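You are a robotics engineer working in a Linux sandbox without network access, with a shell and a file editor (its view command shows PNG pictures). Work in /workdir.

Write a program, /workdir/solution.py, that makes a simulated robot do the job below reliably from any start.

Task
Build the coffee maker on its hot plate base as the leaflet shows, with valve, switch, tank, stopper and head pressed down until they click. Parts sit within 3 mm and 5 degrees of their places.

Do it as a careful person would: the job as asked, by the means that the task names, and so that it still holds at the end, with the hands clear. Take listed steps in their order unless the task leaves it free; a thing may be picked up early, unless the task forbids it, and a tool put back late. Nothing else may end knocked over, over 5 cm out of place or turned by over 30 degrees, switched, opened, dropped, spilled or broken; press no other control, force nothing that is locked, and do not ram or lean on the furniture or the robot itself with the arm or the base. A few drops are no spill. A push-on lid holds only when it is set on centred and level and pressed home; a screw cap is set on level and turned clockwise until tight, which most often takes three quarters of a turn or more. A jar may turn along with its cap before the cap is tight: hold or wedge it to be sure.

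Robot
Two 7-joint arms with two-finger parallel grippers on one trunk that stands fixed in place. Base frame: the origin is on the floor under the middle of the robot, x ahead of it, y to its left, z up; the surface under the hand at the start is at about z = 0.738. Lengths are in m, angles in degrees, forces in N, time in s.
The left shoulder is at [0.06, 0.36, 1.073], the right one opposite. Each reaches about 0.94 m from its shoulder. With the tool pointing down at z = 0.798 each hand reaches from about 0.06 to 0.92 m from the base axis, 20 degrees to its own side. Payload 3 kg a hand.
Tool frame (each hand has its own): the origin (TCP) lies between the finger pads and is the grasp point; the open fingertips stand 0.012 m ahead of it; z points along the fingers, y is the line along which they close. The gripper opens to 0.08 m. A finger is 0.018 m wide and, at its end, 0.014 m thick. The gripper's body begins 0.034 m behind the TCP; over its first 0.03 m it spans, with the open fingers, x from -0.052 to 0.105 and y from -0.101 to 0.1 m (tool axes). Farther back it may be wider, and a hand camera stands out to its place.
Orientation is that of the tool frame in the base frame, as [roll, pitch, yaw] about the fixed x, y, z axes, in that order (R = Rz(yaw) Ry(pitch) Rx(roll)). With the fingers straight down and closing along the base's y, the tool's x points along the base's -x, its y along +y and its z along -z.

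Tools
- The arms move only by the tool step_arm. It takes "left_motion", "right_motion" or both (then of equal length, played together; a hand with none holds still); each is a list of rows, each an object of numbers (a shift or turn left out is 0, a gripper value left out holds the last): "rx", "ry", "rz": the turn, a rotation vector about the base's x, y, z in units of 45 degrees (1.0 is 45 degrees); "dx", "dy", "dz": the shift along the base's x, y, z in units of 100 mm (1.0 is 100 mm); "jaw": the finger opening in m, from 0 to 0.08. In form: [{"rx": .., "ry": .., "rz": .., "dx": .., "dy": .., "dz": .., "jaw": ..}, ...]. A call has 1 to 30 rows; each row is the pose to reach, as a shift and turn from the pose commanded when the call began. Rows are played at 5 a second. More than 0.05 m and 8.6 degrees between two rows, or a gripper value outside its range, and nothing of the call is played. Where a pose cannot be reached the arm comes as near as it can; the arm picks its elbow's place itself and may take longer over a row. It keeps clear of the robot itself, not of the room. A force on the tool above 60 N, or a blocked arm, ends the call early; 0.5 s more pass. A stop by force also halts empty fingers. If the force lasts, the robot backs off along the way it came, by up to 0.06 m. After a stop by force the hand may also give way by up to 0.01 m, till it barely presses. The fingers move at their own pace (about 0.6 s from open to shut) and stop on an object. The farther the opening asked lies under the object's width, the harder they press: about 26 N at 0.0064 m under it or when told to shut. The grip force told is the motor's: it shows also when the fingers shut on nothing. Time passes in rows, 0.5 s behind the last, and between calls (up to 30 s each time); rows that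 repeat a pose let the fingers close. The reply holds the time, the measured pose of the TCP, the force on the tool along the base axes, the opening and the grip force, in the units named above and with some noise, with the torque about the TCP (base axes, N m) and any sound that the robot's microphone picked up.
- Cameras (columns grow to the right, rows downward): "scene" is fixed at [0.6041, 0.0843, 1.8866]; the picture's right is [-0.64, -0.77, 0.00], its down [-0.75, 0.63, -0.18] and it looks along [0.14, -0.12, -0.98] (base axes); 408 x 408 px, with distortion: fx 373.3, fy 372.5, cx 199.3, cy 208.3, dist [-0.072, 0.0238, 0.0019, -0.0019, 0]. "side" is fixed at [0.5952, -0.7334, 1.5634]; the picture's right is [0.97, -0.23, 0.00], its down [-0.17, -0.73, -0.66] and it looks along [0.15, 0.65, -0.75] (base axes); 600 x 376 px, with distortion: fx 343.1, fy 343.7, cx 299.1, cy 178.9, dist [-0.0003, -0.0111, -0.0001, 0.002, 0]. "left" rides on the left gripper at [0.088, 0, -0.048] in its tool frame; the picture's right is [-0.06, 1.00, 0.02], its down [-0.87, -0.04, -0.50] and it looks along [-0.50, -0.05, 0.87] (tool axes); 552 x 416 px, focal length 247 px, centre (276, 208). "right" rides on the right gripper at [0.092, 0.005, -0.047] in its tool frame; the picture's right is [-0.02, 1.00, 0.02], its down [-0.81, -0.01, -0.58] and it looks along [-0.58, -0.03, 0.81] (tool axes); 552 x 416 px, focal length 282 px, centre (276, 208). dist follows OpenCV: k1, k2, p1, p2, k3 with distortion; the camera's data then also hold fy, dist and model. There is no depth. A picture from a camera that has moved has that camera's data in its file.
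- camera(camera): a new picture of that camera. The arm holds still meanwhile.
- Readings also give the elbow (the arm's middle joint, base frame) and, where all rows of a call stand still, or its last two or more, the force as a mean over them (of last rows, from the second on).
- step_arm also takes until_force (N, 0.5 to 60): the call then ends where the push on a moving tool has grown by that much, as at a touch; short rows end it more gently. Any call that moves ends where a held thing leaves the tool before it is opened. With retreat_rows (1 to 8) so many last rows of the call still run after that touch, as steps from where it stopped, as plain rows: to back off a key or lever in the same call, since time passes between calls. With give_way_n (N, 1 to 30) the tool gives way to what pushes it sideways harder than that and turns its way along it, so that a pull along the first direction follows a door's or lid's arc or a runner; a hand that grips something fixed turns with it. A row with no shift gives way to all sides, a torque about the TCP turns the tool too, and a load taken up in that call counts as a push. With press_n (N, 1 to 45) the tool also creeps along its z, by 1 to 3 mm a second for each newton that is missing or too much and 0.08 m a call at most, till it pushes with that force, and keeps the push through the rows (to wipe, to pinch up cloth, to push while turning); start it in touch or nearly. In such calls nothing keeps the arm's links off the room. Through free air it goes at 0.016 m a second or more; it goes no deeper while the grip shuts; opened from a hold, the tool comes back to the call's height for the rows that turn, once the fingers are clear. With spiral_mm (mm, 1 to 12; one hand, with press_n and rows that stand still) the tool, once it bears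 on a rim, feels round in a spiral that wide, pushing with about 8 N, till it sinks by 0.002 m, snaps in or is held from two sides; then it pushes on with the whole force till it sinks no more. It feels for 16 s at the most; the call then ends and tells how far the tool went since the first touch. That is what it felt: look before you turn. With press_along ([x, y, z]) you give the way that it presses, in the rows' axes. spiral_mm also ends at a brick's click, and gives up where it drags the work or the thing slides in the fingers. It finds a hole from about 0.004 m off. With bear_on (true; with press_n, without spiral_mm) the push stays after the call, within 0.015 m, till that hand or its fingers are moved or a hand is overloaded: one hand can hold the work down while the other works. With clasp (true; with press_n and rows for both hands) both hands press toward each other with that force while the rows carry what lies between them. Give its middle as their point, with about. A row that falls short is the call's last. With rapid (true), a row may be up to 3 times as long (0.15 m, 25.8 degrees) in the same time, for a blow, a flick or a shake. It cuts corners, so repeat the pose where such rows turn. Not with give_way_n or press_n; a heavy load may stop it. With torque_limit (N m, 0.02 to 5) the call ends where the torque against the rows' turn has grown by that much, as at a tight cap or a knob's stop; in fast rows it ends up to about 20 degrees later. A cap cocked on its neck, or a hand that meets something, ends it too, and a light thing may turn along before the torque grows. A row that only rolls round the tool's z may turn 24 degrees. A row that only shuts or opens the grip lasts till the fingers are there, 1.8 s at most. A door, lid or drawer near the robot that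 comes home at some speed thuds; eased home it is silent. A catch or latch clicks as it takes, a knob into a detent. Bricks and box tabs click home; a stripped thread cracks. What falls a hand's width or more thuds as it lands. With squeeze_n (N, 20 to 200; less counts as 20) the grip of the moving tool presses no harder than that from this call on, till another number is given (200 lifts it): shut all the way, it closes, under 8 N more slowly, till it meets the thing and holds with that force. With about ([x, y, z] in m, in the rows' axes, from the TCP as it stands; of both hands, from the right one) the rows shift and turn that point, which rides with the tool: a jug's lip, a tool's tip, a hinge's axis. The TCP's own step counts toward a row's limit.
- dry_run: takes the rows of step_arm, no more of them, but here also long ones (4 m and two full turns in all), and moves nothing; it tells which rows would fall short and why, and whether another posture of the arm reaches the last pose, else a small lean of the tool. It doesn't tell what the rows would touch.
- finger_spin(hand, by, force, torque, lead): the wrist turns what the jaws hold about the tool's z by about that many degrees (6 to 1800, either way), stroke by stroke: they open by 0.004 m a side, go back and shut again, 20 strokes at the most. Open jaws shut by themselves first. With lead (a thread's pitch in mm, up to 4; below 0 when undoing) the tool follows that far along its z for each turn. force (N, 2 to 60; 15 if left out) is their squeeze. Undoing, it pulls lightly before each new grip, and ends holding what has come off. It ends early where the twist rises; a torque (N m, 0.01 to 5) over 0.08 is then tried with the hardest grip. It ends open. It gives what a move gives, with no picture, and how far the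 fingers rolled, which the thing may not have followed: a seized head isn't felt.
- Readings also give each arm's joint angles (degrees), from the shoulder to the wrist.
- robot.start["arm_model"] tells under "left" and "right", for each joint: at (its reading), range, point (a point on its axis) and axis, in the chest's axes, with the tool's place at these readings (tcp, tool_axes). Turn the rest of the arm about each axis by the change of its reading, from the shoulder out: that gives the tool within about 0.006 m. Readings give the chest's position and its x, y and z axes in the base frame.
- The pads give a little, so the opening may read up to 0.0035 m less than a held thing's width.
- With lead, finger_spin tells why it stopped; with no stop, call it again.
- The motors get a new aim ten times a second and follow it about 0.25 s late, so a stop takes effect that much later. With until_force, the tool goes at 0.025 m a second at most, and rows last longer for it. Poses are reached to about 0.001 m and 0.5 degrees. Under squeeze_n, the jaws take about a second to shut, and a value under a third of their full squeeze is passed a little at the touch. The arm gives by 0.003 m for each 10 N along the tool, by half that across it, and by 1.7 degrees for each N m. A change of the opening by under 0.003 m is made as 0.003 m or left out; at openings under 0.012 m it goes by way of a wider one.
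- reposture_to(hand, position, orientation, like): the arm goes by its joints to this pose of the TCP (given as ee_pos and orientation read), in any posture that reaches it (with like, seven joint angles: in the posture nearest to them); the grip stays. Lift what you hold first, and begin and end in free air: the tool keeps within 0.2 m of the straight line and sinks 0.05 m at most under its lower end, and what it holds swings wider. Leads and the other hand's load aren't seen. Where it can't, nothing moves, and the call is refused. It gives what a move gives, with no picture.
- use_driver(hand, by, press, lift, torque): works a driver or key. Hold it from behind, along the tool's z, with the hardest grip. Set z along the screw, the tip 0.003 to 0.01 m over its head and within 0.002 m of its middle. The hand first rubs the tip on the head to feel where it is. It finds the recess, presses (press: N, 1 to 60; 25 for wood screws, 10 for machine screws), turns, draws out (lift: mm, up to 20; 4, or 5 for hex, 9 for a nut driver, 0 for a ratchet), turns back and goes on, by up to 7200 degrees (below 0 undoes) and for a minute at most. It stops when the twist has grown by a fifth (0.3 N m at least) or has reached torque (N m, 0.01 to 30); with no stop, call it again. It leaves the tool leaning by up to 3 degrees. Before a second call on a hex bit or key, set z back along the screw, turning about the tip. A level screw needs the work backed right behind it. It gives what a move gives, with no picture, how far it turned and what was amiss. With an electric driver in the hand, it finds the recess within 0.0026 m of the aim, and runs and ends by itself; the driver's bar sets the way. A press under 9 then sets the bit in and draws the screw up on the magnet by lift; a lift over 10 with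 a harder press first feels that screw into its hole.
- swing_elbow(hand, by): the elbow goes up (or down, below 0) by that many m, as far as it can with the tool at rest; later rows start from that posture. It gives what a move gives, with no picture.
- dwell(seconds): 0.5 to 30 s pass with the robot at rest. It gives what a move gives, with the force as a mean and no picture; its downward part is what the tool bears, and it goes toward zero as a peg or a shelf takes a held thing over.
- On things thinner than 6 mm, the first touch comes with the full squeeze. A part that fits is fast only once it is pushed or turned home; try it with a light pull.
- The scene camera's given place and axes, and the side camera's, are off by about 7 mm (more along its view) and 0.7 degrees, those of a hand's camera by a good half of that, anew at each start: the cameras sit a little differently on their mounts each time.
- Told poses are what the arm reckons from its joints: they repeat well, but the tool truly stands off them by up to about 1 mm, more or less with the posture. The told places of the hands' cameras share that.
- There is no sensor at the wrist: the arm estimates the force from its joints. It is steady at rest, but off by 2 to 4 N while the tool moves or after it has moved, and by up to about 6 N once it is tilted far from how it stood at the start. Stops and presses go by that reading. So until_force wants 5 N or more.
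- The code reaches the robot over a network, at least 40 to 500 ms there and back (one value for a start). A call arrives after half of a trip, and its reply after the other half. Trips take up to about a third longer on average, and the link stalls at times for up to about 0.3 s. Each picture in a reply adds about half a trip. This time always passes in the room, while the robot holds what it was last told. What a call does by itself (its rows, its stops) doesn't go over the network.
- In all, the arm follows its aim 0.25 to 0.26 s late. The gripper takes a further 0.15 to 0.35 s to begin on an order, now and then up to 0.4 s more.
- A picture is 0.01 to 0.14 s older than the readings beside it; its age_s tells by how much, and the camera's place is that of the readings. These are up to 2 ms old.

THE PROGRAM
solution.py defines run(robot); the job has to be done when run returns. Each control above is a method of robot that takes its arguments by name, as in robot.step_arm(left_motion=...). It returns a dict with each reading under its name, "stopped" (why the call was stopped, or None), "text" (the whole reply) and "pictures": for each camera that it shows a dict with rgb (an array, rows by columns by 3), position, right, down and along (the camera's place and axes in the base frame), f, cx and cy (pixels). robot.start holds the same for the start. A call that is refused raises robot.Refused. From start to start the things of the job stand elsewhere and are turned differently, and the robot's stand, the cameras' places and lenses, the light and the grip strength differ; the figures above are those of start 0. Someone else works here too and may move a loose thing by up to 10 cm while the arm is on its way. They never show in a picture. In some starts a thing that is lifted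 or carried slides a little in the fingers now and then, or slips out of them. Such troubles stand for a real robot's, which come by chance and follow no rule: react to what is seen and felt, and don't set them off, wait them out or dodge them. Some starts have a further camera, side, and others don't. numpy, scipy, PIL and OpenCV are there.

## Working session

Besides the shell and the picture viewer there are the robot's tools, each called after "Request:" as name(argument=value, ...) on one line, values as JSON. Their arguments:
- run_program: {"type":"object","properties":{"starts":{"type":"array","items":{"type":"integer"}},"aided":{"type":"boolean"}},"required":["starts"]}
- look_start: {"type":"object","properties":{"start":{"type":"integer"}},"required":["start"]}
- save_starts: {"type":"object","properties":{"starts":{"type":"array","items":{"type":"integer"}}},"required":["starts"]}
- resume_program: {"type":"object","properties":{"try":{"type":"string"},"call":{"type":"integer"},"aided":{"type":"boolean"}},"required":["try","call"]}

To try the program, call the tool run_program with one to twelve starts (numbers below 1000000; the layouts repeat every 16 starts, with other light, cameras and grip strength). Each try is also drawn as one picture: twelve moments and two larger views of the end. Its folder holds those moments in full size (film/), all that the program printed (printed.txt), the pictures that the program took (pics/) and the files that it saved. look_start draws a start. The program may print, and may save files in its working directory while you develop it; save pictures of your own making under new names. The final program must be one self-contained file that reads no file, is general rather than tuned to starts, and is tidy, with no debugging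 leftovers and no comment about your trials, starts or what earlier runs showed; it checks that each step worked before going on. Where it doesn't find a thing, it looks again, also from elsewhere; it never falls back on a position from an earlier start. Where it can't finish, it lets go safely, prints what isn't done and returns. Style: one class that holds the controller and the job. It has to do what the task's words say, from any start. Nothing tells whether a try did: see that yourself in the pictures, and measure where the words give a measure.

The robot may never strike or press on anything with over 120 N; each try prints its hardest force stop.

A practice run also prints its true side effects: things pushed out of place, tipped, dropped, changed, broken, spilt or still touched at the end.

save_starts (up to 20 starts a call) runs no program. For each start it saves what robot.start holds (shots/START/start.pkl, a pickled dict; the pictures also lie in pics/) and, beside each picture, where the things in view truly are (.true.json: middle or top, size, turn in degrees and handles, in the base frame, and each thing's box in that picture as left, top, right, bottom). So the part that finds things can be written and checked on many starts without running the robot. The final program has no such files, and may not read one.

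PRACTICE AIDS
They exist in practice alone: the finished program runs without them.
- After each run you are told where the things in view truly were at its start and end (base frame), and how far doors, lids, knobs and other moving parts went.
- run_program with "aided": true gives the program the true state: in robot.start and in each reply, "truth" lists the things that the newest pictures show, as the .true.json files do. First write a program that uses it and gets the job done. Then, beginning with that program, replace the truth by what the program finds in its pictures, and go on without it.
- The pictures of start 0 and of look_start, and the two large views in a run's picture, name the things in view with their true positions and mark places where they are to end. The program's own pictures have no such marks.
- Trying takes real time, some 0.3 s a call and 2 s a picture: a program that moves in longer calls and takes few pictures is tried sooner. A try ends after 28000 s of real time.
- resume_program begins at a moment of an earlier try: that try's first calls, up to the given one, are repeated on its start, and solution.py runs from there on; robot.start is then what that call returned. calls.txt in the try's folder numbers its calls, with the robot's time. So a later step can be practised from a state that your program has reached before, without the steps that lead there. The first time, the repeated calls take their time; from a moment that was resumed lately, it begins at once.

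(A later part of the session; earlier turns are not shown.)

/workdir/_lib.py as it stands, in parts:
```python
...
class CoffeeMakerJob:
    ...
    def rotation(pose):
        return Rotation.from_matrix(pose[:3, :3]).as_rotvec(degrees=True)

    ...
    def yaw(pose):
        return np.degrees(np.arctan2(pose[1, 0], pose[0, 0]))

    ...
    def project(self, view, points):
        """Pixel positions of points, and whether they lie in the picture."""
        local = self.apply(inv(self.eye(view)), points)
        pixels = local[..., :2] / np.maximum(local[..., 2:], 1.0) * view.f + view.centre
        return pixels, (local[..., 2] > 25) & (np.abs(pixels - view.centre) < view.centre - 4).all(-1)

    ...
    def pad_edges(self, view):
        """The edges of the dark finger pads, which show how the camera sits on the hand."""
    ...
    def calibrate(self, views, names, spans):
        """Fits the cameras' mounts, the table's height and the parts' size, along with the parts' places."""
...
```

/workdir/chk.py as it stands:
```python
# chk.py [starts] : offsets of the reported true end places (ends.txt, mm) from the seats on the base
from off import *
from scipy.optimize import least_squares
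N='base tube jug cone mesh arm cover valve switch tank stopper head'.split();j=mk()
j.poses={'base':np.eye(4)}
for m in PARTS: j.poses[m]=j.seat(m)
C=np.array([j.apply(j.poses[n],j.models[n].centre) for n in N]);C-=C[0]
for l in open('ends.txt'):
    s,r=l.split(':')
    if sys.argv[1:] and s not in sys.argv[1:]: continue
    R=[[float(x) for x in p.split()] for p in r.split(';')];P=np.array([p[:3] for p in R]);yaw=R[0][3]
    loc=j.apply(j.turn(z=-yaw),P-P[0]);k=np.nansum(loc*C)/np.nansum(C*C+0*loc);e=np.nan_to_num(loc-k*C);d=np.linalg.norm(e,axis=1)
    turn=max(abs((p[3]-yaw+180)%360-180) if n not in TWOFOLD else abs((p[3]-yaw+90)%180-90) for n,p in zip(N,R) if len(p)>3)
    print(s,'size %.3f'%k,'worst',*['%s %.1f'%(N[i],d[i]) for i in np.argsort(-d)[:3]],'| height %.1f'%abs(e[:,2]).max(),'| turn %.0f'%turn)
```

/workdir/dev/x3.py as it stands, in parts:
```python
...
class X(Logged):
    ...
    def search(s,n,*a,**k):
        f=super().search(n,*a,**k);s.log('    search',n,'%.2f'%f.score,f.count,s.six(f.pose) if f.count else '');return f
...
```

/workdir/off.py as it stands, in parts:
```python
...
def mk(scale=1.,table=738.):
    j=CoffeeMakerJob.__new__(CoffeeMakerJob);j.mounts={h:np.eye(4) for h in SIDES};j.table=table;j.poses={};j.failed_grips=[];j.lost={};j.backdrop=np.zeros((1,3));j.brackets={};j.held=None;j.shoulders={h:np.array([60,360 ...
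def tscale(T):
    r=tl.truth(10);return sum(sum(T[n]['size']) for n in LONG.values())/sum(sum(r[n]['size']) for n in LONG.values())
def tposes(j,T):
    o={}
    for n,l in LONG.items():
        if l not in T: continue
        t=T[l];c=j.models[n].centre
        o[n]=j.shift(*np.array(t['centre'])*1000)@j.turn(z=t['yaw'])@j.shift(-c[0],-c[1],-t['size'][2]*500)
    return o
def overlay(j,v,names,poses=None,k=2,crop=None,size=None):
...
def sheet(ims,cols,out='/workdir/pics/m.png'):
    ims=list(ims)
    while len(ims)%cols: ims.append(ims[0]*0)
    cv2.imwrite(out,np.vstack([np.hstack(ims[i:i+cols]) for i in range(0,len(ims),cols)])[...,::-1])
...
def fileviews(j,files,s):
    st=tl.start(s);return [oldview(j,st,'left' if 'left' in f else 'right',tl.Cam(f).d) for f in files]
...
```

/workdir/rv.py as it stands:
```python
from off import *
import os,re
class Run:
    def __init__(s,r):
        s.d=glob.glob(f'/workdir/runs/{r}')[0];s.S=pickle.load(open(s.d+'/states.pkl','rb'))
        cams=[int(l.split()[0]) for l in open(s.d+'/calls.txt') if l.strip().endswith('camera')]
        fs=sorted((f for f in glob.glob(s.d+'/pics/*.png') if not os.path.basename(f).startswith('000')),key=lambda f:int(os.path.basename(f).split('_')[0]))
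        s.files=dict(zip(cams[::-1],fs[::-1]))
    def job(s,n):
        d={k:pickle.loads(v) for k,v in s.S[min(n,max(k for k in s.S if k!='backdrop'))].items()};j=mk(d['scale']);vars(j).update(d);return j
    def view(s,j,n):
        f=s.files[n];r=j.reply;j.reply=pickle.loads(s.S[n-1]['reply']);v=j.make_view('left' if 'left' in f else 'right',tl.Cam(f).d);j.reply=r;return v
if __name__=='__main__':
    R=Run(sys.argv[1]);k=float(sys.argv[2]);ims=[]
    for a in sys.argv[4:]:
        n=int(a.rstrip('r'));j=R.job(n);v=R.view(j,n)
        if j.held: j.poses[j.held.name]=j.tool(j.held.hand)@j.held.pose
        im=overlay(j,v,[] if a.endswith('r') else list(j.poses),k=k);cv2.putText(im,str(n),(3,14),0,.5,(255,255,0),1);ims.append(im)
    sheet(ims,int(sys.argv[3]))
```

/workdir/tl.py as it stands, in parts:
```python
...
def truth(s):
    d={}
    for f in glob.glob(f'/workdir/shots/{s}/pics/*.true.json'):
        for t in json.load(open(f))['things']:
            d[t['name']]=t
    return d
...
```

```bash
cd /workdir && cat >> ends.txt <<'E'
216: 699 89 764 -88;697 157 864;701 30 828 -88;700 49 925;701 49 927 -88;698 101 963 -88;699 90 981 -88;661 156 779;645 2 776 -88;697 157 857 -88;700 50 878;699 90 951 -88
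217: 652 119 756 -75;635 183 851;667 62 816 -75;663 83 910;663 82 912 -75;649 131 946 -74;652 121 964 -75;602 174 770;621 27 767 -75;635 183 845 -75;662 81 865;652 121 935 -75
219: 742 35 762 -80;731 103 862;752 -24 826 -81;749 -3 924;749 -4 926 -81;739 47 962 -81;742 36 980 -80;695 97 777;701 -59 774 -80;730 103 855 -80;748 -3 877;742 37 950 -80
220: 747 18 752 -102;762 85 853;734 -42 816 -102;738 -21 915;737 -22 917 -102;749 29 953 -103;747 19 971 -102;727 93 767;673 -54 764 -102;762 85 846 -102;738 -22 867;747 19 941 -102
221: 698 104 756 -103;714 168 852;684 48 817 -103;690 67 911;690 67 913 -103;701 115 948 -104;698 105 965 -103;680 176 770;626 36 768 77;714 168 845 -103;689 67 866;699 105 936 -103
E
export OMP_NUM_THREADS=1; python3 chk.py 216 217 219 220 221; ls runs/051_start218 runs/051_start218/pics | head -40; cat off.py; cat t37.py
```

```text
216 size 1.014 worst jug 1.2 stopper 1.2 tank 0.8 | height 0.8 | turn 0
217 size 0.971 worst jug 1.6 stopper 1.5 cone 1.4 | height 0.9 | turn 1
219 size 1.019 worst stopper 1.8 cone 1.5 tube 1.0 | height 0.4 | turn 1
220 size 1.025 worst mesh 1.8 stopper 1.3 tank 1.1 | height 1.0 | turn 1
221 size 0.977 worst tank 1.4 tube 1.2 jug 1.1 | height 0.8 | turn 1
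runs/051_start218:
calls.txt
film
film.png
pics
printed.txt
solution.py

runs/051_start218/pics:
000_left.json
000_left.png
000_right.json
000_right.png
000_scene.json
000_scene.png
000_side.json
000_side.png
007_left.json
007_left.png
010_left.json
010_left.png
012_left.json
012_left.png
015_left.json
015_left.png
017_left.json
017_left.png
020_left.json
020_left.png
025_right.json
025_right.png
028_right.json
028_right.png
030_right.json
030_right.png
033_right.json
033_right.png
035_right.json
035_right.png
038_right.json
import glob,pickle,json,sys,time,numpy as np,cv2
import tl
np.set_printoptions(precision=2,suppress=True,linewidth=170)
SRC=''.join(open(f).read() for f in ['/workdir/src/a_shapes.py','/workdir/src/a2_consts.py']+sorted(glob.glob('/workdir/src/[b-h]_*.py')))
open('/workdir/_lib.py','w').write(SRC)
from _lib import *
import _lib
LONG=dict(base='hot plate base',tube='riser tube',jug='steel jug',cone='filter cone',mesh='mesh filter',arm='spray arm',cover='top cover',valve='inlet valve',switch='rocker switch',tank='water tank',stopper='jug stopper',head='brew head')
def mk(scale=1.,table=738.):
    j=CoffeeMakerJob.__new__(CoffeeMakerJob);j.mounts={h:np.eye(4) for h in SIDES};j.table=table;j.poses={};j.failed_grips=[];j.lost={};j.backdrop=np.zeros((1,3));j.brackets={};j.held=None;j.shoulders={h:np.array([60,360*s,1073.]) for h,s in SIDES.items()};j.set_scale(scale);return j
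def tscale(T):
    r=tl.truth(10);return sum(sum(T[n]['size']) for n in LONG.values())/sum(sum(r[n]['size']) for n in LONG.values())
def tposes(j,T):
    o={}
    for n,l in LONG.items():
        if l not in T: continue
        t=T[l];c=j.models[n].centre
        o[n]=j.shift(*np.array(t['centre'])*1000)@j.turn(z=t['yaw'])@j.shift(-c[0],-c[1],-t['size'][2]*500)
    return o
def overlay(j,v,names,poses=None,k=2,crop=None,size=None):
    poses={**j.poses,**(poses or {})}
    im=((v.rgb/255)**.65*255).astype(np.uint8);o=np.zeros(2)
    if crop:
        px=j.project(v,j.apply(poses[crop],j.models[crop].cloud))[0];px=np.clip(px,0,[551,415])
        c=(px.min(0)+px.max(0))/2;h=np.ptp(px,axis=0).max()/2+12;k=size/2/h;o=c-h
        im=cv2.warpAffine(im,np.array([[k,0,-o[0]*k],[0,k,-o[1]*k]]),(size,size),flags=cv2.INTER_CUBIC)
    else: im=cv2.warpAffine(im,np.array([[k,0,0],[0,k,0.]]),(int(552*k),int(416*k)),flags=cv2.INTER_CUBIC)
    for n in names:
        e=j.expected_edges(v,n,poses)
        if not len(e.points): continue
        px=j.project(v,e.points)[0];off,d=j.find_edges(v,px,e,2)
        for p,a,b in zip(px,off,d):
            cv2.circle(im,tuple(int(q) for q in (p-o)*k*16),20,(0,255,0) if abs(a)<1.2 and b>.5 else (255,0,255),-1,cv2.LINE_AA,4)
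    return im[::-1,::-1].copy()
def sheet(ims,cols,out='/workdir/pics/m.png'):
    ims=list(ims)
    while len(ims)%cols: ims.append(ims[0]*0)
    cv2.imwrite(out,np.vstack([np.hstack(ims[i:i+cols]) for i in range(0,len(ims),cols)])[...,::-1])
def oldview(j,st,h,d):
    j.reply=st;rel=np.linalg.inv(j.make_view(h,st['pictures'][h]).told)@j.tool(h)
    v=j.make_view(h,d);v.tool=v.told@rel;v.hands=[('finger',v.tool@j.turn(z=a)@j.shift(y=40)) for a in(0,180)];return v
def fileviews(j,files,s):
    st=tl.start(s);return [oldview(j,st,'left' if 'left' in f else 'right',tl.Cam(f).d) for f in files]
def surveyviews(j,s):
    st,o=pickle.load(open(f'/workdir/runs/007_start{s}/survey.pkl','rb'))
    return [oldview(j,st,h,r['pictures'][h]) for h,r in o if h!='scene']
from rv import *
E=[]
for d in sorted(sum([glob.glob(f'runs/{p}*') for p in sys.argv[1:]],[])):
    R=Run(d[5:]);L=open(d+'/log.txt').read().splitlines()
    l=next(x for x in L if ' survey ' in x);n0=int(l.split()[1]);s0,s1,t0,t1=map(float,re.findall(r'[\d.]+',l)[1:])
    if ' pick switch' not in next(x for x in L if ' pick ' in x) or ' to ' in next(x for x in L if ' pick ' in x): continue
    i=[k for k,x in enumerate(L) if 'sight_machine' in x][:2]
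    close=sorted({int(re.search(r'#(\d+)',next(x for x in L[k::-1] if ' cam ' in x))[1]) for k in i})
    j=R.job(n0);vs=[R.view(j,c) for c in sorted(R.files) if c<=n0][-12:]
    for c in close: k=R.job(c-1);vs.append(R.view(k,c))
    del j.poses['switch']
    names=['base']+[n for n in PARTS if n not in('tube','switch')]
    j.calibrate(vs+vs[12:],names,(6,4,3,2))
    print(d[14:],'scale%% %.1f -> %.1f'%(100*(s0/s1-1),100*(j.scale/s1-1)),'table %.1f -> %.1f'%(t0-t1,j.table-t1));E.append((t0-t1,j.table-t1))
print(np.mean(E,0),np.std(E,0))
```

```bash
cd /workdir && cat src/b_vision.py
```

```text
    # ------------------------------------------------------------------ geometry

    @staticmethod
    def shift(x=0.0, y=0.0, z=0.0):
        pose = np.eye(4)
        pose[:3, 3] = x, y, z
        return pose

    @staticmethod
    def turn(x=0.0, y=0.0, z=0.0):
        pose = np.eye(4)
        pose[:3, :3] = cv2.Rodrigues(np.radians([x, y, z]).astype(float))[0]
        return pose

    @staticmethod
    def apply(pose, points):
        return np.asarray(points, float) @ pose[:3, :3].T + pose[:3, 3]

    @staticmethod
    def rotation(pose):
        return Rotation.from_matrix(pose[:3, :3]).as_rotvec(degrees=True)

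    @staticmethod
    def yaw(pose):
        return np.degrees(np.arctan2(pose[1, 0], pose[0, 0]))

    @staticmethod
    def tilt(pose):
        return np.degrees(np.arccos(np.clip(pose[2, 2], -1, 1)))

    @staticmethod
    def unit(vectors):
        return vectors / (np.linalg.norm(vectors, axis=-1, keepdims=True) + 1e-12)

    # ------------------------------------------------------------------ models

    @staticmethod
    def primitives(solids):
        """Splits solids into boxes (colour, low, high) and cone bands (colour, x, y, r0, z0, r1, z1)."""
        boxes, bands = [], []
        for kind, colour, *size in solids:
            colour = list(COLOURS).index(colour)
            if kind == 'lathe':
                bands += [(colour, *size[0], *a, *b) for a, b in zip(size[1], size[1][1:])]
                continue
            (x0, x1), (y0, y1), (z0, z1) = size[:3]
            w = size[3] if len(size) > 3 else 0
            spans = [(x0, x1, y0, y1)]
            if kind == 'frame':
                spans = [(x0, x1, y0, y0 + w), (x0, x1, y1 - w, y1),
                         (x0, x0 + w, y0 + w, y1 - w), (x1 - w, x1, y0 + w, y1 - w)]
            elif w:
                spans = [(x0, x1, y0 + w, y1 - w), (x0 + w, x1 - w, y0, y1)]
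                for x, y in product((x0 + w, x1 - w), (y0 + w, y1 - w)):
                    bands += [(colour, x, y, w, z0, w, z1), (colour, x, y, w, z1, 0, z1)]
            boxes += [(colour, a, c, z0, b, d, z1) for a, b, c, d in spans]
        return np.array(boxes, float).reshape(-1, 7), np.array(bands, float).reshape(-1, 7)

    @staticmethod
    def spread(length, gap):
        """Fractions that divide a length into pieces of about the given size."""
        count = max(1, int(length / gap + 0.537))
        return (np.arange(count) + 0.5) / count

    def build_model(self, solids, scale=1.0):
        """A model holds its primitives, samples along their edges and a cloud on their surface."""
        boxes, bands = self.primitives(solids)
        boxes[:, 1:] *= scale
        bands[:, 1:] *= scale
        edges, cloud = [], []
        for index, (colour, *corners) in enumerate(boxes):
            low, high = np.reshape(corners, (2, 3))
            for axis, pick in product(range(3), product((0, 1), repeat=2)):
                along = self.spread(high[axis] - low[axis], 1.0)
                at = np.tile(np.insert(np.array(pick, float), axis, 0), (len(along), 1))
                at[:, axis] = along
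                edges.append(np.c_[low + at * (high - low), np.tile([*np.eye(3)[axis], index], (len(at), 1))])
            grid = np.array(list(product(*[np.linspace(0, 1, int(s / 5) + 2) for s in high - low])))
            grid = grid[((grid == 0) | (grid == 1)).any(1)]
            cloud.append(np.c_[low + grid * (high - low), np.full(len(grid), colour)])
        for index, (colour, x, y, r0, z0, r1, z1) in enumerate(bands, len(boxes)):
            for r, z in ((r0, z0), (r1, z1)):
                a = 2 * np.pi * self.spread(2 * np.pi * r, 1.0)
                edges.append(np.c_[x + r * np.cos(a), y + r * np.sin(a), z + 0 * a,
                                   -np.sin(a), np.cos(a), 0 * a, index + 0 * a])
            for r, z in np.linspace((r0, z0), (r1, z1), int(np.hypot(r1 - r0, z1 - z0) / 5) + 2):
                a = 2 * np.pi * self.spread(2 * np.pi * r, 4.0)
                cloud.append(np.c_[x + r * np.cos(a), y + r * np.sin(a), z + 0 * a, colour + 0 * a])
        cloud = np.vstack(cloud)
        low, high = cloud[:, :3].min(0), cloud[:, :3].max(0)
        return Record(boxes=boxes, bands=bands, edges=np.vstack(edges), cloud=cloud[:, :3], low=low, high=high,
                      colours=np.r_[boxes[:, 0], bands[:, 0]].astype(int), main=solids[0][1],
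                      body=cloud[cloud[:, 3] == list(COLOURS).index(solids[0][1]), :3],
                      centre=(low + high) / 2, radius=np.linalg.norm(high - low) / 2)

    def set_scale(self, scale):
        self.scale = scale
        self.models = {name: self.build_model(solids, 1.0 if name in ('finger', 'palm') else scale)
                       for name, solids in SHAPES.items()}

    @staticmethod
    def hit_boxes(low, high, origin, rays):
        """The distance along each ray to each box; infinite where it misses."""
        near, far = -np.inf, np.inf
        for axis in range(3):
            slope = 1 / (rays[:, axis, None] + 1e-12)
            a, b = (low[:, axis] - origin[axis]) * slope, (high[:, axis] - origin[axis]) * slope
            near, far = np.maximum(near, np.minimum(a, b)), np.minimum(far, np.maximum(a, b))
        return np.where((near <= far) & (far > 0), near, np.inf)

    @staticmethod
    def hit_bands(bands, origin, rays):
        _, x, y, r0, z0, r1, z1 = bands.T
        dx, dy, dz = rays.T[:, :, None]
        ox, oy, oz = origin[0] - x, origin[1] - y, origin[2]
        flat = np.abs(z1 - z0) < 0.01
        slope = np.where(flat, 0, r1 - r0) / np.where(flat, 1, z1 - z0)
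        radius = r0 + slope * (oz - z0)
        a = dx * dx + dy * dy - (slope * dz) ** 2 + 1e-12
        b = ox * dx + oy * dy - radius * slope * dz
        square = b * b - a * (ox * ox + oy * oy - radius ** 2)
        root = np.sqrt(np.maximum(square, 0))
        t = (z0 - oz) / (dz + 1e-12)
        r = np.hypot(ox + t * dx, oy + t * dy)
        best = np.where(flat & (t > 0) & ((r - r0) * (r - r1) <= 0), t, np.inf)
        for t in ((-b - root) / a, (-b + root) / a):
            z = oz + t * dz
            best = np.where(~flat & (square > 0) & (t > 0) & (t < best) & ((z - z0) * (z - z1) <= 0), t, best)
        return best

    def cast(self, things, origin, rays):
        """For each ray the colour that it meets, and which primitive of the first thing (else -1)."""
        depth = np.where(rays[:, 2] < 0, (self.table - 1 - origin[2]) / (rays[:, 2] - 1e-12), np.inf)
        colour = np.where(depth < 3000, TABLE, UNKNOWN)
        depth = np.full(len(rays), np.inf)
        primitive = np.full(len(rays), -1)
        for number, (name, pose) in enumerate(things):
            model = self.models[name]
            start, local = (origin - pose[:3, 3]) @ pose[:3, :3], rays @ pose[:3, :3]
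            near = np.flatnonzero(self.hit_boxes(model.low[None] - 1, model.high[None] + 1, start, local)[:, 0] < depth)
            if not len(near):
                continue
            hits = np.c_[self.hit_boxes(model.boxes[:, 1:4], model.boxes[:, 4:], start, local[near]),
                         self.hit_bands(model.bands, start, local[near])]
            first, distance = hits.argmin(1), hits.min(1)
            closer = distance < depth[near]
            near, first = near[closer], first[closer]
            depth[near], colour[near] = distance[closer], model.colours[first]
            primitive[near] = first if number == 0 else -1
        return colour, primitive

    def edge_samples(self, model, eye):
        """The model's fixed edges and the outlines of its round faces as seen from a point."""
        samples = [model.edges]
        for index, (_, x, y, r0, z0, r1, z1) in enumerate(model.bands, len(model.boxes)):
            if abs(z1 - z0) < 1:
                continue
            cosine = (r0 + (r1 - r0) / (z1 - z0) * (eye[2] - z0)) / (np.hypot(eye[0] - x, eye[1] - y) + 1e-9)
            for side in (-1, 1) if abs(cosine) < 1 else ():
                a = np.arctan2(eye[1] - y, eye[0] - x) + side * np.arccos(cosine)
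                p, q = (np.array([x + r * np.cos(a), y + r * np.sin(a), z]) for r, z in ((r0, z0), (r1, z1)))
                along = self.spread(np.linalg.norm(q - p), 1.0)[:, None]
                samples.append(np.c_[p + along * (q - p), np.tile([*self.unit(q - p), index], (len(along), 1))])
        return np.vstack(samples)

    # ------------------------------------------------------------------ pictures

    def make_view(self, camera, data):
        told = self.shift(*np.asarray(data['position']) * 1000)
        told[:3, :3] = Rotation.from_matrix(np.array([data['right'], data['down'], data['along']]).T).as_matrix()
        tools = {hand: self.tool(hand) for hand in SIDES}
        self.brackets.setdefault(camera, []).append(inv(told) @ tools[camera])
        tools[camera] = told @ np.median(self.brackets[camera], axis=0)
        hands = []
        for hand, tool in tools.items():
            half = self.width(hand) / 2
            hands += [('finger', tool @ self.turn(z=a) @ self.shift(y=half)) for a in (0, 180)]
            hands += [('palm', tool)] if hand != camera else []
        if self.held:
            hands.append((self.held.name, tools[self.held.hand] @ self.held.pose))
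        return Record(camera=camera, told=told, f=data['f'], centre=np.array([data['cx'], data['cy']]) - 0.5,
                      rgb=np.asarray(data['rgb'])[..., :3].astype(np.float32), hands=hands, tool=tools[camera],
                      opening=self.width(camera), tints=None)

    def eye(self, view):
        return view.told @ self.mounts[view.camera]

    def project(self, view, points):
        """Pixel positions of points, and whether they lie in the picture."""
        local = self.apply(inv(self.eye(view)), points)
        pixels = local[..., :2] / np.maximum(local[..., 2:], 1.0) * view.f + view.centre
        return pixels, (local[..., 2] > 25) & (np.abs(pixels - view.centre) < view.centre - 4).all(-1)

    def rays(self, view, pixels):
        return self.unit(np.c_[(pixels - view.centre) / view.f, np.ones(len(pixels))]) @ self.eye(view)[:3, :3].T

    @staticmethod
    def sample(image, pixels):
        pixels = np.clip(pixels, -10, 2000).astype(np.float32)
        return cv2.remap(image, pixels[..., 0], pixels[..., 1], cv2.INTER_LINEAR, borderMode=cv2.BORDER_REPLICATE)

    def expected_edges(self, view, name, poses, gap=2.5):
        """Points of a thing at which the view should show a change of colour, with normal and change."""
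        model, pose, origin = self.models[name], poses[name], self.eye(view)[:3, 3]
        samples = self.edge_samples(model, (origin - pose[:3, 3]) @ pose[:3, :3])
        distance = np.linalg.norm(self.apply(pose, model.centre) - origin)
        gap *= np.clip(model.radius / 50, 0.5, 1.6)
        ids = np.arange(0, len(samples), max(1, round(gap * distance / view.f)))
        points = self.apply(pose, samples[ids, :3])
        pixels, keep = self.project(view, points)
        tangent = self.project(view, points + samples[ids, 3:6] @ pose[:3, :3].T)[0] - pixels
        normals = self.unit(tangent)[:, ::-1] * (1, -1)
        keep &= np.linalg.norm(tangent, axis=1) > 0.2 * view.f / distance
        things = [(name, pose)] + [item for item in [*poses.items(), *view.hands] if item[0] != name]

        def sides(offset):
            probes = np.r_[pixels[keep] - offset * normals[keep], pixels[keep] + offset * normals[keep]]
            return (a.reshape(2, -1) for a in self.cast(things, origin, self.rays(view, probes)))

        colours, primitive = sides(0.2)
        change = PALETTE[colours[1]] - PALETTE[colours[0]]
        real = ((primitive == samples[ids[keep], 6]).any(0) & (colours != UNKNOWN).all(0)
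                & (np.linalg.norm(change, axis=1) > 18))
        keep[keep] = real
        clean = (next(sides(1.3)) == colours[:, real]).all(0)
        keep[keep] = clean
        return Record(ids=ids[keep], points=points[keep], normals=normals[keep], change=change[real][clean])

    def find_edges(self, view, pixels, edges, span):
        """How far along its normal each expected edge is found (pixels), and how distinct it is (0 to 1)."""
        steps = np.arange(-np.ceil(span) - 1.5, np.ceil(span) + 1.6, 0.5)
        line = pixels[:, None] + steps[:, None] * edges.normals[:, None]
        tangent = (edges.normals[:, ::-1] * (1, -1))[:, None]
        strip = sum(self.sample(view.rgb, line + k * tangent) for k in (-1.1, 0, 1.1)) / 3
        slopes = (strip[:, 4:] + strip[:, 3:-1] - strip[:, 1:-3] - strip[:, :-4]) @ OPPONENT.T
        way = self.unit(edges.change)
        # Where only the hue is expected to change, a step in brightness counts either way.
        slope = np.einsum('nsc,nc->ns', slopes, way) + 0.7 * np.abs(slopes[..., 0]) * (np.abs(way[:, :1]) < 0.12)
        before, peak, after = slope[:, :-2], slope[:, 1:-1], slope[:, 2:]
        size = np.maximum(peak, 0) / np.linalg.norm(edges.change, axis=1)[:, None]
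        rating = np.where((peak >= before) & (peak > after), size, 0) * np.exp(-(steps[3:-3] / span) ** 2)
        at = np.arange(len(pixels)), rating.argmax(1)
        bend = np.minimum(before[at] - 2 * peak[at] + after[at], -1e-6)
        offset = steps[3:-3][at[1]] + np.clip(0.25 * (before[at] - after[at]) / bend, -0.5, 0.5)
        offset += BLOOM * way[:, 0]
        distinct = np.clip(np.minimum(size[at] / 0.25, (peak[at] - 5) / 7), 0, 1)
        return offset, distinct * (rating[at] > 0)

    def match(self, view, points, edges, span):
        """Finds edges near the given points, with the pixels that they move by per mm and per change of mount."""
        offset, distinct = self.find_edges(view, self.project(view, points)[0], edges, span)
        local = self.apply(inv(self.eye(view)), points)
        pull = np.c_[edges.normals, -(edges.normals * local[:, :2]).sum(1) / local[:, 2]] * view.f / local[:, 2:]
        blur = np.hypot(0.5, 0.3 * view.f / local[:, 2])
        weight = distinct / blur ** 2 / (1 + len(points) / 12)
        return Record(offset=offset, distinct=distinct, blur=blur, weight=weight, pull=pull @ self.eye(view)[:3, :3].T,
                      mount=-np.c_[pull, np.radians(np.cross(local, pull))])

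    @staticmethod
    def solve(rows, matches, span, slack, total):
        """One robust least-squares step, and the share of the edges that agree with it."""
        rows, step = np.vstack(rows), np.zeros(len(slack))
        offsets, distinct, blur, weights = np.hstack([(m.offset, m.distinct, m.blur, m.weight) for m in matches])
        for width in (span, span / 2, span / 3):
            weighted = rows.T * (weights / (1 + ((offsets - rows @ step) / np.maximum(width, 1.5 * blur)) ** 2) ** 2)
            step = np.linalg.solve(weighted @ rows + np.diag(slack ** -2), weighted @ offsets - total / slack ** 2)
        return step, float(np.mean(distinct * (np.abs(offsets - rows @ step) < 2 * blur)))

    def fit(self, guess, views, slack, frame=None, spans=(7, 4, 2.5)):
        """Moves the guessed things as one body till their edges lie on those in the views.

        slack tells how far (mm, degrees) they may be off along and about the axes of the frame.
        The score is the share of the expected edges that is there.
        """
        first = next(iter(guess))
        frame = self.shift(*guess[first][:3, 3]) if frame is None else frame
        slack = np.r_[slack, VIEW_DOUBT * len(views)] + 1e-4
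        total, poses, axes = np.zeros(len(slack)), dict(guess), frame[:3, :3]
        score = count = 0
        for span in spans:
            scene = {**self.poses, **poses}
            sets = [(view, self.expected_edges(view, name, scene)) for view in views for name in poses]
            sets = [(view, edges) for view, edges in sets if len(edges.points)]
            count = sum(len(edges.points) for _, edges in sets)
            if count < 8:
                return Record(poses=poses, pose=poses[first], score=0.0, count=count)
            for _ in range(4):
                pivot = frame[:3, 3] + axes @ total[:3]
                matches = [self.match(view, edges.points, edges, span) for view, edges in sets]
                rows = []
                for match, (view, edges) in zip(matches, sets):
                    spin = np.radians(np.cross(edges.points - pivot, match.pull))
                    sway = np.radians(np.cross(edges.points - view.tool[:3, 3], match.pull))
                    doubts = [np.c_[match.pull[:, 2], sway[:, :2]] * (other is view) for other in views]
                    rows.append(np.hstack([match.pull @ axes, spin @ axes, *doubts]))
                step, score = self.solve(rows, matches, span, slack, total)
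                total[:6] += step[:6]
                change = self.shift(*pivot + axes @ step[:3]) @ self.turn(*axes @ step[3:6]) @ self.shift(*-pivot)
                poses = {name: change @ pose for name, pose in poses.items()}
                for _, edges in sets:
                    edges.points = self.apply(change, edges.points)
        return Record(poses=poses, pose=poses[first], score=score, count=count)

    def pad_edges(self, view):
        """The edges of the dark finger pads, which show how the camera sits on the hand."""
        points, normals = [], []
        for side, ends in product((1, -1), PAD_EDGES):
            line = self.apply(view.tool, (np.linspace(*ends, 5) + (0, view.opening / 2, 0)) * (1, side, 1))
            pixels = self.project(view, line)[0]
            points += list(line)
            normals += [side * self.unit(pixels[-1] - pixels[0])[::-1] * (1, -1)] * len(line)
        darker = np.tile([-100, 0, 0], (len(points), 1))
        return Record(points=np.array(points), normals=np.array(normals), change=darker)

    def calibrate(self, views, names, spans):
        """Fits the cameras' mounts, the table's height and the parts' size, along with the parts' places."""
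        slack = np.r_[np.tile([4, 4, 5, 0.4, 0.4, 0.4], 2), 8, 0.03, np.tile([5, 5, 3], len(names))]
        total, score = np.zeros(len(slack)), 0
        for span in spans:
            rows, matches = [], []
            for view, name in product(views, [None] + names):
                edges = self.expected_edges(view, name, self.poses) if name else self.pad_edges(view)
                if not len(edges.points):
                    continue
                match = self.match(view, edges.points, edges, span)
                row = np.zeros((len(edges.points), len(slack)))
                row[:, :12] = np.hstack([match.mount * (hand == view.camera) for hand in SIDES])
                if name:
                    lever, at = edges.points - self.poses[name][:3, 3], 14 + 3 * names.index(name)
                    row[:, 12], row[:, 13] = match.pull[:, 2], (match.pull * lever).sum(1)
                    row[:, at:at + 3] = np.c_[match.pull[:, :2], np.radians(np.cross(lever, match.pull)[:, 2])]
                rows.append(row)
                matches.append(match)
            step, score = self.solve(rows, matches, span, slack, total)
            total += step
            for hand, change in zip(SIDES, step[:12].reshape(2, 6)):
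                self.mounts[hand] = self.mounts[hand] @ self.shift(*change[:3]) @ self.turn(*change[3:])
            self.table += step[12]
            self.set_scale(self.scale * (1 + step[13]))
            self.poses = {name: self.shift(z=step[12]) @ pose for name, pose in self.poses.items()}
            for name, (x, y, turn) in zip(names, step[14:].reshape(-1, 3)):
                self.poses[name] = self.shift(x, y) @ self.poses[name] @ self.turn(z=turn)
        return score
```

```bash
cd /workdir && cat src/c_search.py; cat rv.py mont.py
```

```text
    # ------------------------------------------------------------------ searching

    def uncovered(self, view, without):
        """For a coarse grid of pixels: the rays, and whether they miss the hands and all known things."""
        rows, columns = view.rgb.shape[:2]
        pixels = np.stack(np.meshgrid(np.arange(1.5, columns, 4), np.arange(1.5, rows, 4)), -1)
        rays = self.rays(view, pixels.reshape(-1, 2))
        things = [item for item in [*self.poses.items(), *view.hands] if item[0] not in without]
        free = self.cast(things, self.eye(view)[:3, 3], rays)[0] == TABLE
        return rays.reshape(*pixels.shape[:2], 3), free.reshape(pixels.shape[:2])

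    def tints(self, view):
        """The picture's colours measured against the table's, which is its commonest bright tint."""
        if view.tints is None:
            rays, free = self.uncovered(view, ())
            origin = self.eye(view)[:3, 3]
            ground = origin + rays * (self.table - origin[2]) / np.minimum(rays[..., 2:], -1e-3)
            free = free & (np.abs(ground[..., :2] - (760, 50)) < (180, 500)).all(-1)
            colours = cv2.resize(view.rgb, free.shape[::-1], interpolation=cv2.INTER_AREA)[free] + 1
            table = np.array(COLOURS['table'], np.float32)
            if len(colours) > 50:
                colours = colours[colours[:, 1] > 0.7 * np.percentile(colours[:, 1], 75)]
                colours = colours[::1 + len(colours) // 500]
                hues = np.log(colours[:, ::2] / colours[:, 1:2])
                alike = np.linalg.norm(hues[:, None] - hues, axis=2) < 0.025
                table = np.median(colours[alike[alike.sum(1).argmax()]], axis=0)
            logs = np.log(cv2.blur(view.rgb, (3, 3)) / table * 0.85 + 0.15)
            view.tints = np.dstack([logs.mean(2), logs[..., 0] - logs[..., 1], logs[..., 2] - logs[..., 1]])
        return view.tints

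    def sweep(self, views, colour, area, heights, without):
        """For each cell of level grids, how far the views agree (0 to 1) that it has the colour."""
        (x0, x1), (y0, y1) = area
        size = int((x1 - x0) / CELL), int((y1 - y0) / CELL)
        sums = np.zeros((len(heights), size[1], size[0], 2), np.float32) + np.float32([-0.23, 0.1]) * len(views)
        mean, spread = np.float32(TINTS[colour])
        for view in views:
            likeness = np.exp(-0.5 * (((self.tints(view) - mean) / spread) ** 4).sum(2))
            free = cv2.resize(self.uncovered(view, without)[1].astype(np.float32), likeness.shape[::-1])
            votes = np.dstack([np.log(0.1 + 0.9 * likeness) * free, free])
            lens = np.array([[view.f, 0, view.centre[0]], [0, view.f, view.centre[1]], [0, 0, 1]])
            for level, z in zip(sums, heights):
                cells = np.array([[CELL, 0, x0], [0, CELL, y0], [0, 0, z], [0, 0, 1]])
                level += cv2.warpPerspective(votes, lens @ inv(self.eye(view))[:3] @ cells, size,
                                             flags=cv2.WARP_INVERSE_MAP | cv2.INTER_LINEAR)
        return np.exp(sums[..., 0] / sums[..., 1])

    def candidates(self, name, views, area, rest, turns):
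        """The likeliest places, each with its likely poses: the thing's colour within it, and not around it."""
        model = self.models[name]
        body, cloud = self.apply(rest, model.body), self.apply(rest, model.cloud)
        low, high = body[:, 2].min(), body[:, 2].max()
        heights = np.linspace(high - 1, low + 0.3 * (high - low), int(np.clip((high - low) / 40, 1, 4)))
        half = int(np.linalg.norm(cloud[:, :2], axis=1).max() / CELL) + 7
        wide = np.add(area, (-half * CELL, half * CELL))
        grids = self.sweep(views, model.main, wide, heights, (name, name + ' stand'))

        def footprint(points, turn, grow):
            image = np.zeros((2 * half + 1,) * 2, np.float32)
            cells = np.rint(self.apply(self.turn(z=turn), points) / CELL).astype(int) + half
            image[cells[:, 1], cells[:, 0]] = 1
            image = cv2.morphologyEx(image, cv2.MORPH_CLOSE, np.ones((3, 3)))
            if grow:
                image[binary_fill_holes(image)] = 1
            return cv2.dilate(image, cv2.getStructuringElement(cv2.MORPH_ELLIPSE, (2 * grow + 1,) * 2))

        scores = np.zeros((len(turns), *grids.shape[1:]), np.float32)
        for score, turn in zip(scores, turns):
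            ring = footprint(body, turn, 5) - footprint(body, turn, 2)
            for grid, z in zip(grids, heights):
                inside = footprint(body[np.abs(body[:, 2] - z) < 5], turn, 0)
                score += cv2.filter2D(grid, -1, inside / inside.sum() - ring / ring.sum()) / len(heights)
        scores = scores[:, half:-half, half:-half]
        for _ in range(12):
            _, y, x = np.unravel_index(scores.argmax(), scores.shape)
            place, tints, poses = self.shift(area[0][0] + x * CELL, area[1][0] + y * CELL), scores[:, y, x], []
            tint = tints.max()
            while tints.max() >= tint - 0.2 * abs(tint):
                turn = turns[tints.argmax()]
                poses.append(place @ self.turn(z=turn) @ rest)
                tints[np.abs((turns - turn + 180) % 360 - 180) < 15] = -9
            yield tint, poses
            scores[:, max(y - 6, 0):y + 7, max(x - 6, 0):x + 7] = -1

    def supported(self, name, pose):
        """Whether a thing at a pose rests on the base or beside it, and neither floats nor sticks in it."""
        cloud = self.apply(pose, self.models[name].cloud)
        foot = cloud[cloud[:, 2] < cloud[:, 2].min() + 2].mean(0)
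        local = self.apply(inv(self.poses.get('base', np.eye(4))), foot)
        return (np.abs(local) < self.models['base'].high)[:2].all() == (foot[2] > self.table + BASE_TOP / 2)

    def search(self, name, views, area=BENCH, rest=None, rise=0, riders=None):
        """The best fit of a thing, with those that ride on it, anywhere in an area of the table."""
        if rest is None:
            rest = self.shift(z=self.table + STAND_FLOOR * (name + ' stand' in SHAPES))
        spins = name in PARTS and PARTS[name].round and abs(rest[2, 2]) > 0.99
        best = Record(pose=None, score=0, count=0, tint=0, merit=-1)
        for tint, poses in self.candidates(name, views, area, rest, np.arange(0, 360, 360 if spins else 6)):
            if tint < (0.85 if best.score > 0.7 else 0.4) * best.tint:
                break
            for pose in poses:
                if not riders and not self.supported(name, pose):
                    continue
                guess = {name: pose, **{other: pose @ place for other, place in (riders or {}).items()}}
                fitted = self.fit(guess, views, (6, 6, rise, 0, 0, 0 if spins else 8))
                fitted.score *= min(1, fitted.count / 60)
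                fitted.tint, fitted.merit = tint, fitted.score + 0.3 * tint + 0.15 * np.log(1 + fitted.count)
                best = max(best, fitted, key=lambda found: found.merit)
        return best

    def fallen_poses(self, name):
        """The ways in which a part can lie on its side; the tube may also lean on something."""
        if name == 'tube':
            return [self.grounded(name, self.turn(y=tilt)) for tilt in range(90, 15, -7)]
        faces = ConvexHull(self.models[name].cloud - self.models[name].centre).equations
        feet = -faces[:, :3] * faces[:, 3:]
        overhang = (feet @ faces[:, :3].T + faces[:, 3]).max(1)
        ups = -faces[np.argsort(overhang)[:np.sum(overhang < 0.015 * self.models[name].radius)], :3]
        if PARTS[name].round:
            ups = np.c_[-np.hypot(*ups.T[:2]), 0 * ups[:, 1], ups[:, 2]]
        poses = []
        for up in ups[np.abs(ups[:, 2] - 0.3) < 0.6]:
            if all(pose[2, :3] @ up < 0.94 for pose in poses):
                turn = self.unit(np.cross(up, UP)) * np.degrees(np.arccos(up[2]))
                poses.append(self.grounded(name, self.turn(*turn)))
        return poses

    def search_fallen(self, name, views, area, level):
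        """The best fit of a part that has come to rest in any way at a level over the table."""
        best = max((self.search(name, views, area, self.shift(z=level) @ rest, rise=2)
                    for rest in [self.shift(z=self.table), *self.fallen_poses(name)]), key=lambda found: found.merit)
        if best.score:
            middle = best.pose @ self.shift(*self.models[name].centre)
            slack = (2, 2, 2, 4, 4, 0 if PARTS[name].round else 12)
            fine = self.fit(best.poses, views, slack, frame=middle, spans=(9, 6, 4, 2.5))
            if fine.score > best.score + 0.08 and fine.count >= 60:
                best.pose, best.merit, best.score = fine.pose, best.merit + fine.score - best.score, fine.score
            if PARTS[name].round:
                best.pose = best.pose @ self.turn(z=np.degrees(np.arctan2(best.pose[2, 1], best.pose[2, 0])))
            if abs((best.pose - self.grounded(name, best.pose))[2, 3] - level + 1) < 3.5:
                best.pose = self.shift(z=level) @ self.grounded(name, best.pose)
            best.poses = {name: best.pose}
        return best

    def patch(self, views, colour, area, close):
        """The largest patch of a colour at the table's level, as a grid."""
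        mask = np.uint8(self.sweep(views, colour, area, [self.table], ())[0] > 0.3)
        for step, size in ((cv2.MORPH_CLOSE, close), (cv2.MORPH_OPEN, close + 4)):
            mask = cv2.morphologyEx(mask, step, np.ones((size, size)))
        count, labels, stats, _ = cv2.connectedComponentsWithStats(mask)
        return labels == 1 + (stats[1:, cv2.CC_STAT_AREA].argmax() if count > 1 else 0)

    def map_bench(self, views):
        """Notes the table's extent, and the faces of the crate and of the leaflet, which leans back."""
        walls = [np.zeros((1, 3))]
        for colour, lean, top in (('paper', 0.55, 265), ('navy', 0, 135)):
            first = self.patch(views, colour, BACK_OF_BENCH, 7).argmax(1)
            foot = CELL * np.c_[first, np.arange(len(first))][first > 0] + np.min(BACK_OF_BENCH, axis=1)
            walls += [np.insert(foot + (lean * z, 0), 2, self.table + z, axis=1) for z in range(0, top, 8)]
        self.backdrop = np.vstack(walls)
        bare = cv2.erode(np.uint8(self.patch(views, 'table', BENCH, 3)), np.ones((17, 17)))
        used = [self.apply(pose, self.models[name].cloud[::9])[:, :2] for name, pose in self.poses.items()]
        self.room = ConvexHull(np.vstack(used + [CELL * np.argwhere(bare.T) + np.min(BENCH, axis=1)])).equations

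from off import *
import os,re
class Run:
    def __init__(s,r):
        s.d=glob.glob(f'/workdir/runs/{r}')[0];s.S=pickle.load(open(s.d+'/states.pkl','rb'))
        cams=[int(l.split()[0]) for l in open(s.d+'/calls.txt') if l.strip().endswith('camera')]
        fs=sorted((f for f in glob.glob(s.d+'/pics/*.png') if not os.path.basename(f).startswith('000')),key=lambda f:int(os.path.basename(f).split('_')[0]))
        s.files=dict(zip(cams[::-1],fs[::-1]))
    def job(s,n):
        d={k:pickle.loads(v) for k,v in s.S[min(n,max(k for k in s.S if k!='backdrop'))].items()};j=mk(d['scale']);vars(j).update(d);return j
    def view(s,j,n):
        f=s.files[n];r=j.reply;j.reply=pickle.loads(s.S[n-1]['reply']);v=j.make_view('left' if 'left' in f else 'right',tl.Cam(f).d);j.reply=r;return v
if __name__=='__main__':
    R=Run(sys.argv[1]);k=float(sys.argv[2]);ims=[]
    for a in sys.argv[4:]:
        n=int(a.rstrip('r'));j=R.job(n);v=R.view(j,n)
        if j.held: j.poses[j.held.name]=j.tool(j.held.hand)@j.held.pose
        im=overlay(j,v,[] if a.endswith('r') else list(j.poses),k=k);cv2.putText(im,str(n),(3,14),0,.5,(255,255,0),1);ims.append(im)
    sheet(ims,int(sys.argv[3]))
import sys,cv2,numpy as np
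# mont.py out cols scale rot files...
out,cols,sc,rot=sys.argv[1],int(sys.argv[2]),float(sys.argv[3]),int(sys.argv[4])
ims=[]
for f in sys.argv[5:]:
    im=cv2.imread(f)
    if rot: im=im[::-1,::-1]
    if rot==2: im=((im/255.)**.6*255).astype(np.uint8)
    im=cv2.resize(im,None,fx=sc,fy=sc,interpolation=cv2.INTER_CUBIC if sc>=1 else cv2.INTER_AREA)
    cv2.putText(im,'/'.join(f.split('/')[-3::2]),(3,14),0,.5,(0,255,255),1)
    ims.append(im)
H=max(i.shape[0] for i in ims);W=max(i.shape[1] for i in ims)
ims=[cv2.copyMakeBorder(i,0,H-i.shape[0],0,W-i.shape[1],0) for i in ims]
while len(ims)%cols: ims.append(ims[0]*0)
cv2.imwrite(out,np.vstack([np.hstack(ims[i:i+cols]) for i in range(0,len(ims),cols)]))
```

```bash
cd /workdir && F=$(ls runs/051_start218/pics/*.png | grep -v /000_ | head -12); python3 mont.py pics/m.png 4 0.7 1 $F; cat tl.py | head -40; head -45 runs/051_start218/calls.txt | tr '\n' ';'
```

```text
import json,glob,pickle,numpy as np
def truth(s):
    d={}
    for f in glob.glob(f'/workdir/shots/{s}/pics/*.true.json'):
        for t in json.load(open(f))['things']:
            d[t['name']]=t
    return d
def start(s): return pickle.load(open(f'/workdir/shots/{s}/start.pkl','rb'))
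import cv2
class Cam:
    def __init__(s,d):
        if isinstance(d,str):
            f=d.replace('.png','');d=json.load(open(f+'.json'));d['rgb']=cv2.imread(f+'.png')[:,:,::-1].copy()
        s.d=d;s.rgb=d['rgb'];s.p=np.array(d['position'],float);s.R=np.array([d['right'],d['down'],d['along']],float)
        s.f=d['f'];s.c=np.array([d['cx'],d['cy']])
    def proj(s,P):
        q=(np.asarray(P,float)-s.p)@s.R.T
        return q[...,:2]/q[...,2:]*s.f+s.c
    def ray(s,uv):
        uv=(np.asarray(uv,float)-s.c)/s.f
        r=np.concatenate([uv,np.ones(uv.shape[:-1]+(1,))],-1)@s.R
        return r/np.linalg.norm(r,axis=-1,keepdims=True)
    def onz(s,uv,z):
        r=s.ray(uv);return s.p+r*((z-s.p[2])/r[...,2:])
def tri(obs):
    A=np.zeros((3,3));b=np.zeros(3)
    for c,uv in obs:
        r=c.ray(uv);M=np.eye(3)-np.outer(r,r);A+=M;b+=M@c.p
    return np.linalg.solve(A,b)
1 1.8 s step_arm;2 2.6 s reposture_to;3 5.2 s step_arm;4 6.1 s reposture_to;5 9.3 s step_arm;6 9.4 s camera;7 12.6 s step_arm;8 12.6 s camera;9 15.3 s step_arm;10 15.4 s camera;11 19.2 s step_arm;12 19.3 s camera;13 23.1 s step_arm;14 23.2 s camera;15 25.8 s step_arm;16 25.9 s camera;17 32.1 s step_arm;18 33.5 s reposture_to;19 36.7 s step_arm;20 36.9 s camera;21 40.1 s step_arm;22 40.2 s camera;23 42.8 s step_arm;24 42.8 s camera;25 46.6 s step_arm;26 46.7 s camera;27 50.5 s step_arm;28 50.6 s camera;29 53.2 s step_arm;30 53.3 s camera;31 59.5 s step_arm;32 61.1 s reposture_to;33 69.9 s step_arm;34 69.9 s camera;35 73.1 s step_arm;36 73.2 s camera;37 75.8 s step_arm;38 75.9 s camera;39 79.7 s step_arm;40 79.8 s camera;41 83.6 s step_arm;42 83.6 s camera;43 86.2 s step_arm;44 86.3 s camera;45 92.5 s step_arm;
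```

View /workdir/pics/m.png

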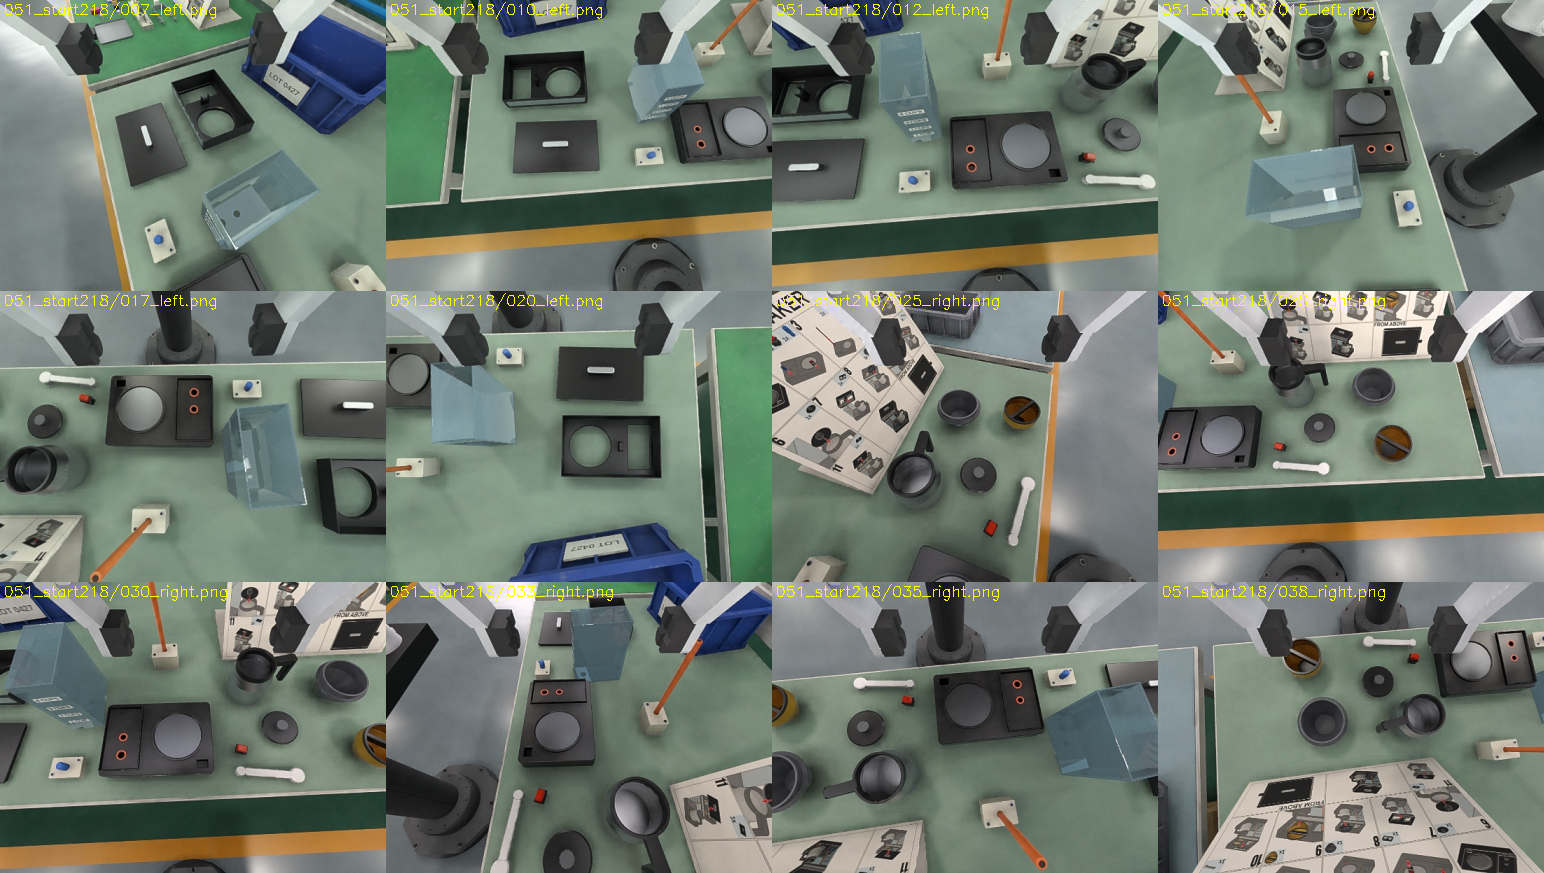

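Request:
save_starts(starts=[218])

```text
shots/218: start.pkl, pics/000_scene.true.json, pics/000_right.true.json, pics/000_left.true.json, pics/000_side.true.json
```

```bash
cd /workdir && export OMP_NUM_THREADS=1 && cat > t38.py <<'E'
from off import *
s=218;T=tl.truth(s)
F=[f for f in sorted(glob.glob('runs/051_start218/pics/*.png')) if '/000_' not in f]
for k in (0,12,24):
    j=mk();vs=fileviews(j,F[k:k+12],s)
    print('pads',j.calibrate(vs,[],(24,24,12,6,3)),[np.r_[m[:3,3],j.rotation(m)] for m in j.mounts.values()])
    f=j.search('base',vs,rise=8);print(f.score,f.count,f.pose[:3,3],j.yaw(f.pose),'true',tposes(j,T)['base'][:3,3],tscale(T))
    j.poses['base']=f.pose;j.table=f.pose[2,3]
    print('cal',j.calibrate(vs,['base'],(12,12,8,8,5,3,3)),j.scale,j.table,[np.r_[m[:3,3],j.rotation(m)] for m in j.mounts.values()])
    if k==0:
        ims=[]
        for v in (vs[2],vs[4],vs[8],vs[10]):
            im=overlay(j,v,['base'],k=1.4)[::-1,::-1].copy()
            for p in j.project(v,j.pad_edges(v).points)[0]: cv2.circle(im,tuple(int(q) for q in p*1.4),1,(255,255,0),-1)
            ims.append(im[::-1,::-1].copy())
        sheet(ims,2)
E
python3 t38.py
```

```text
pads 0.9691791299956183 [array([-0.52,  1.38,  1.08,  0.02, -0.01, -0.17]), array([ 1.63, -0.15, -1.42,  0.01,  0.03,  0.09])]
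0.3065783134654149 961 [817.66 469.1  743.34] 90.20752091872117 true [651.  54. 735.] 1.0
cal 0.562733681572572 0.9165051584552125 743.0239491189961 [array([-0.89,  1.5 ,  1.05,  0.08,  0.11, -0.32]), array([ 2.06, -0.75, -1.02, -0.37, -0.14,  0.17])]
pads 0.95449875817753 [array([-0.55,  1.38,  1.07,  0.03, -0.  , -0.18]), array([ 1.6 , -0.14, -1.42,  0.01,  0.05,  0.08])]
0.3111743513908145 932 [798.27 468.11 745.03] 90.12304296572947 true [651.  54. 735.] 1.0
cal 0.5305037834731002 0.9150669299449833 740.0092862396831 [array([-0.96,  2.15,  0.67,  0.51,  0.13, -0.34]), array([ 1.71, -0.2 , -1.39, -0.02, -0.01,  0.07])]
pads 0.9605377395084924 [array([-0.57,  1.38,  1.09,  0.02,  0.01, -0.18]), array([ 1.67, -0.16, -1.41,  0.  ,  0.02,  0.1 ])]
0.2970229165479625 976 [813.39 476.41 732.12] 90.62190522193454 true [651.  54. 735.] 1.0
cal 0.5293082675193521 0.9070983724313736 735.4885159763871 [array([-1.09,  2.57,  0.45,  0.77,  0.17, -0.38]), array([ 1.35,  0.05, -1.55,  0.14,  0.14,  0.03])]
```

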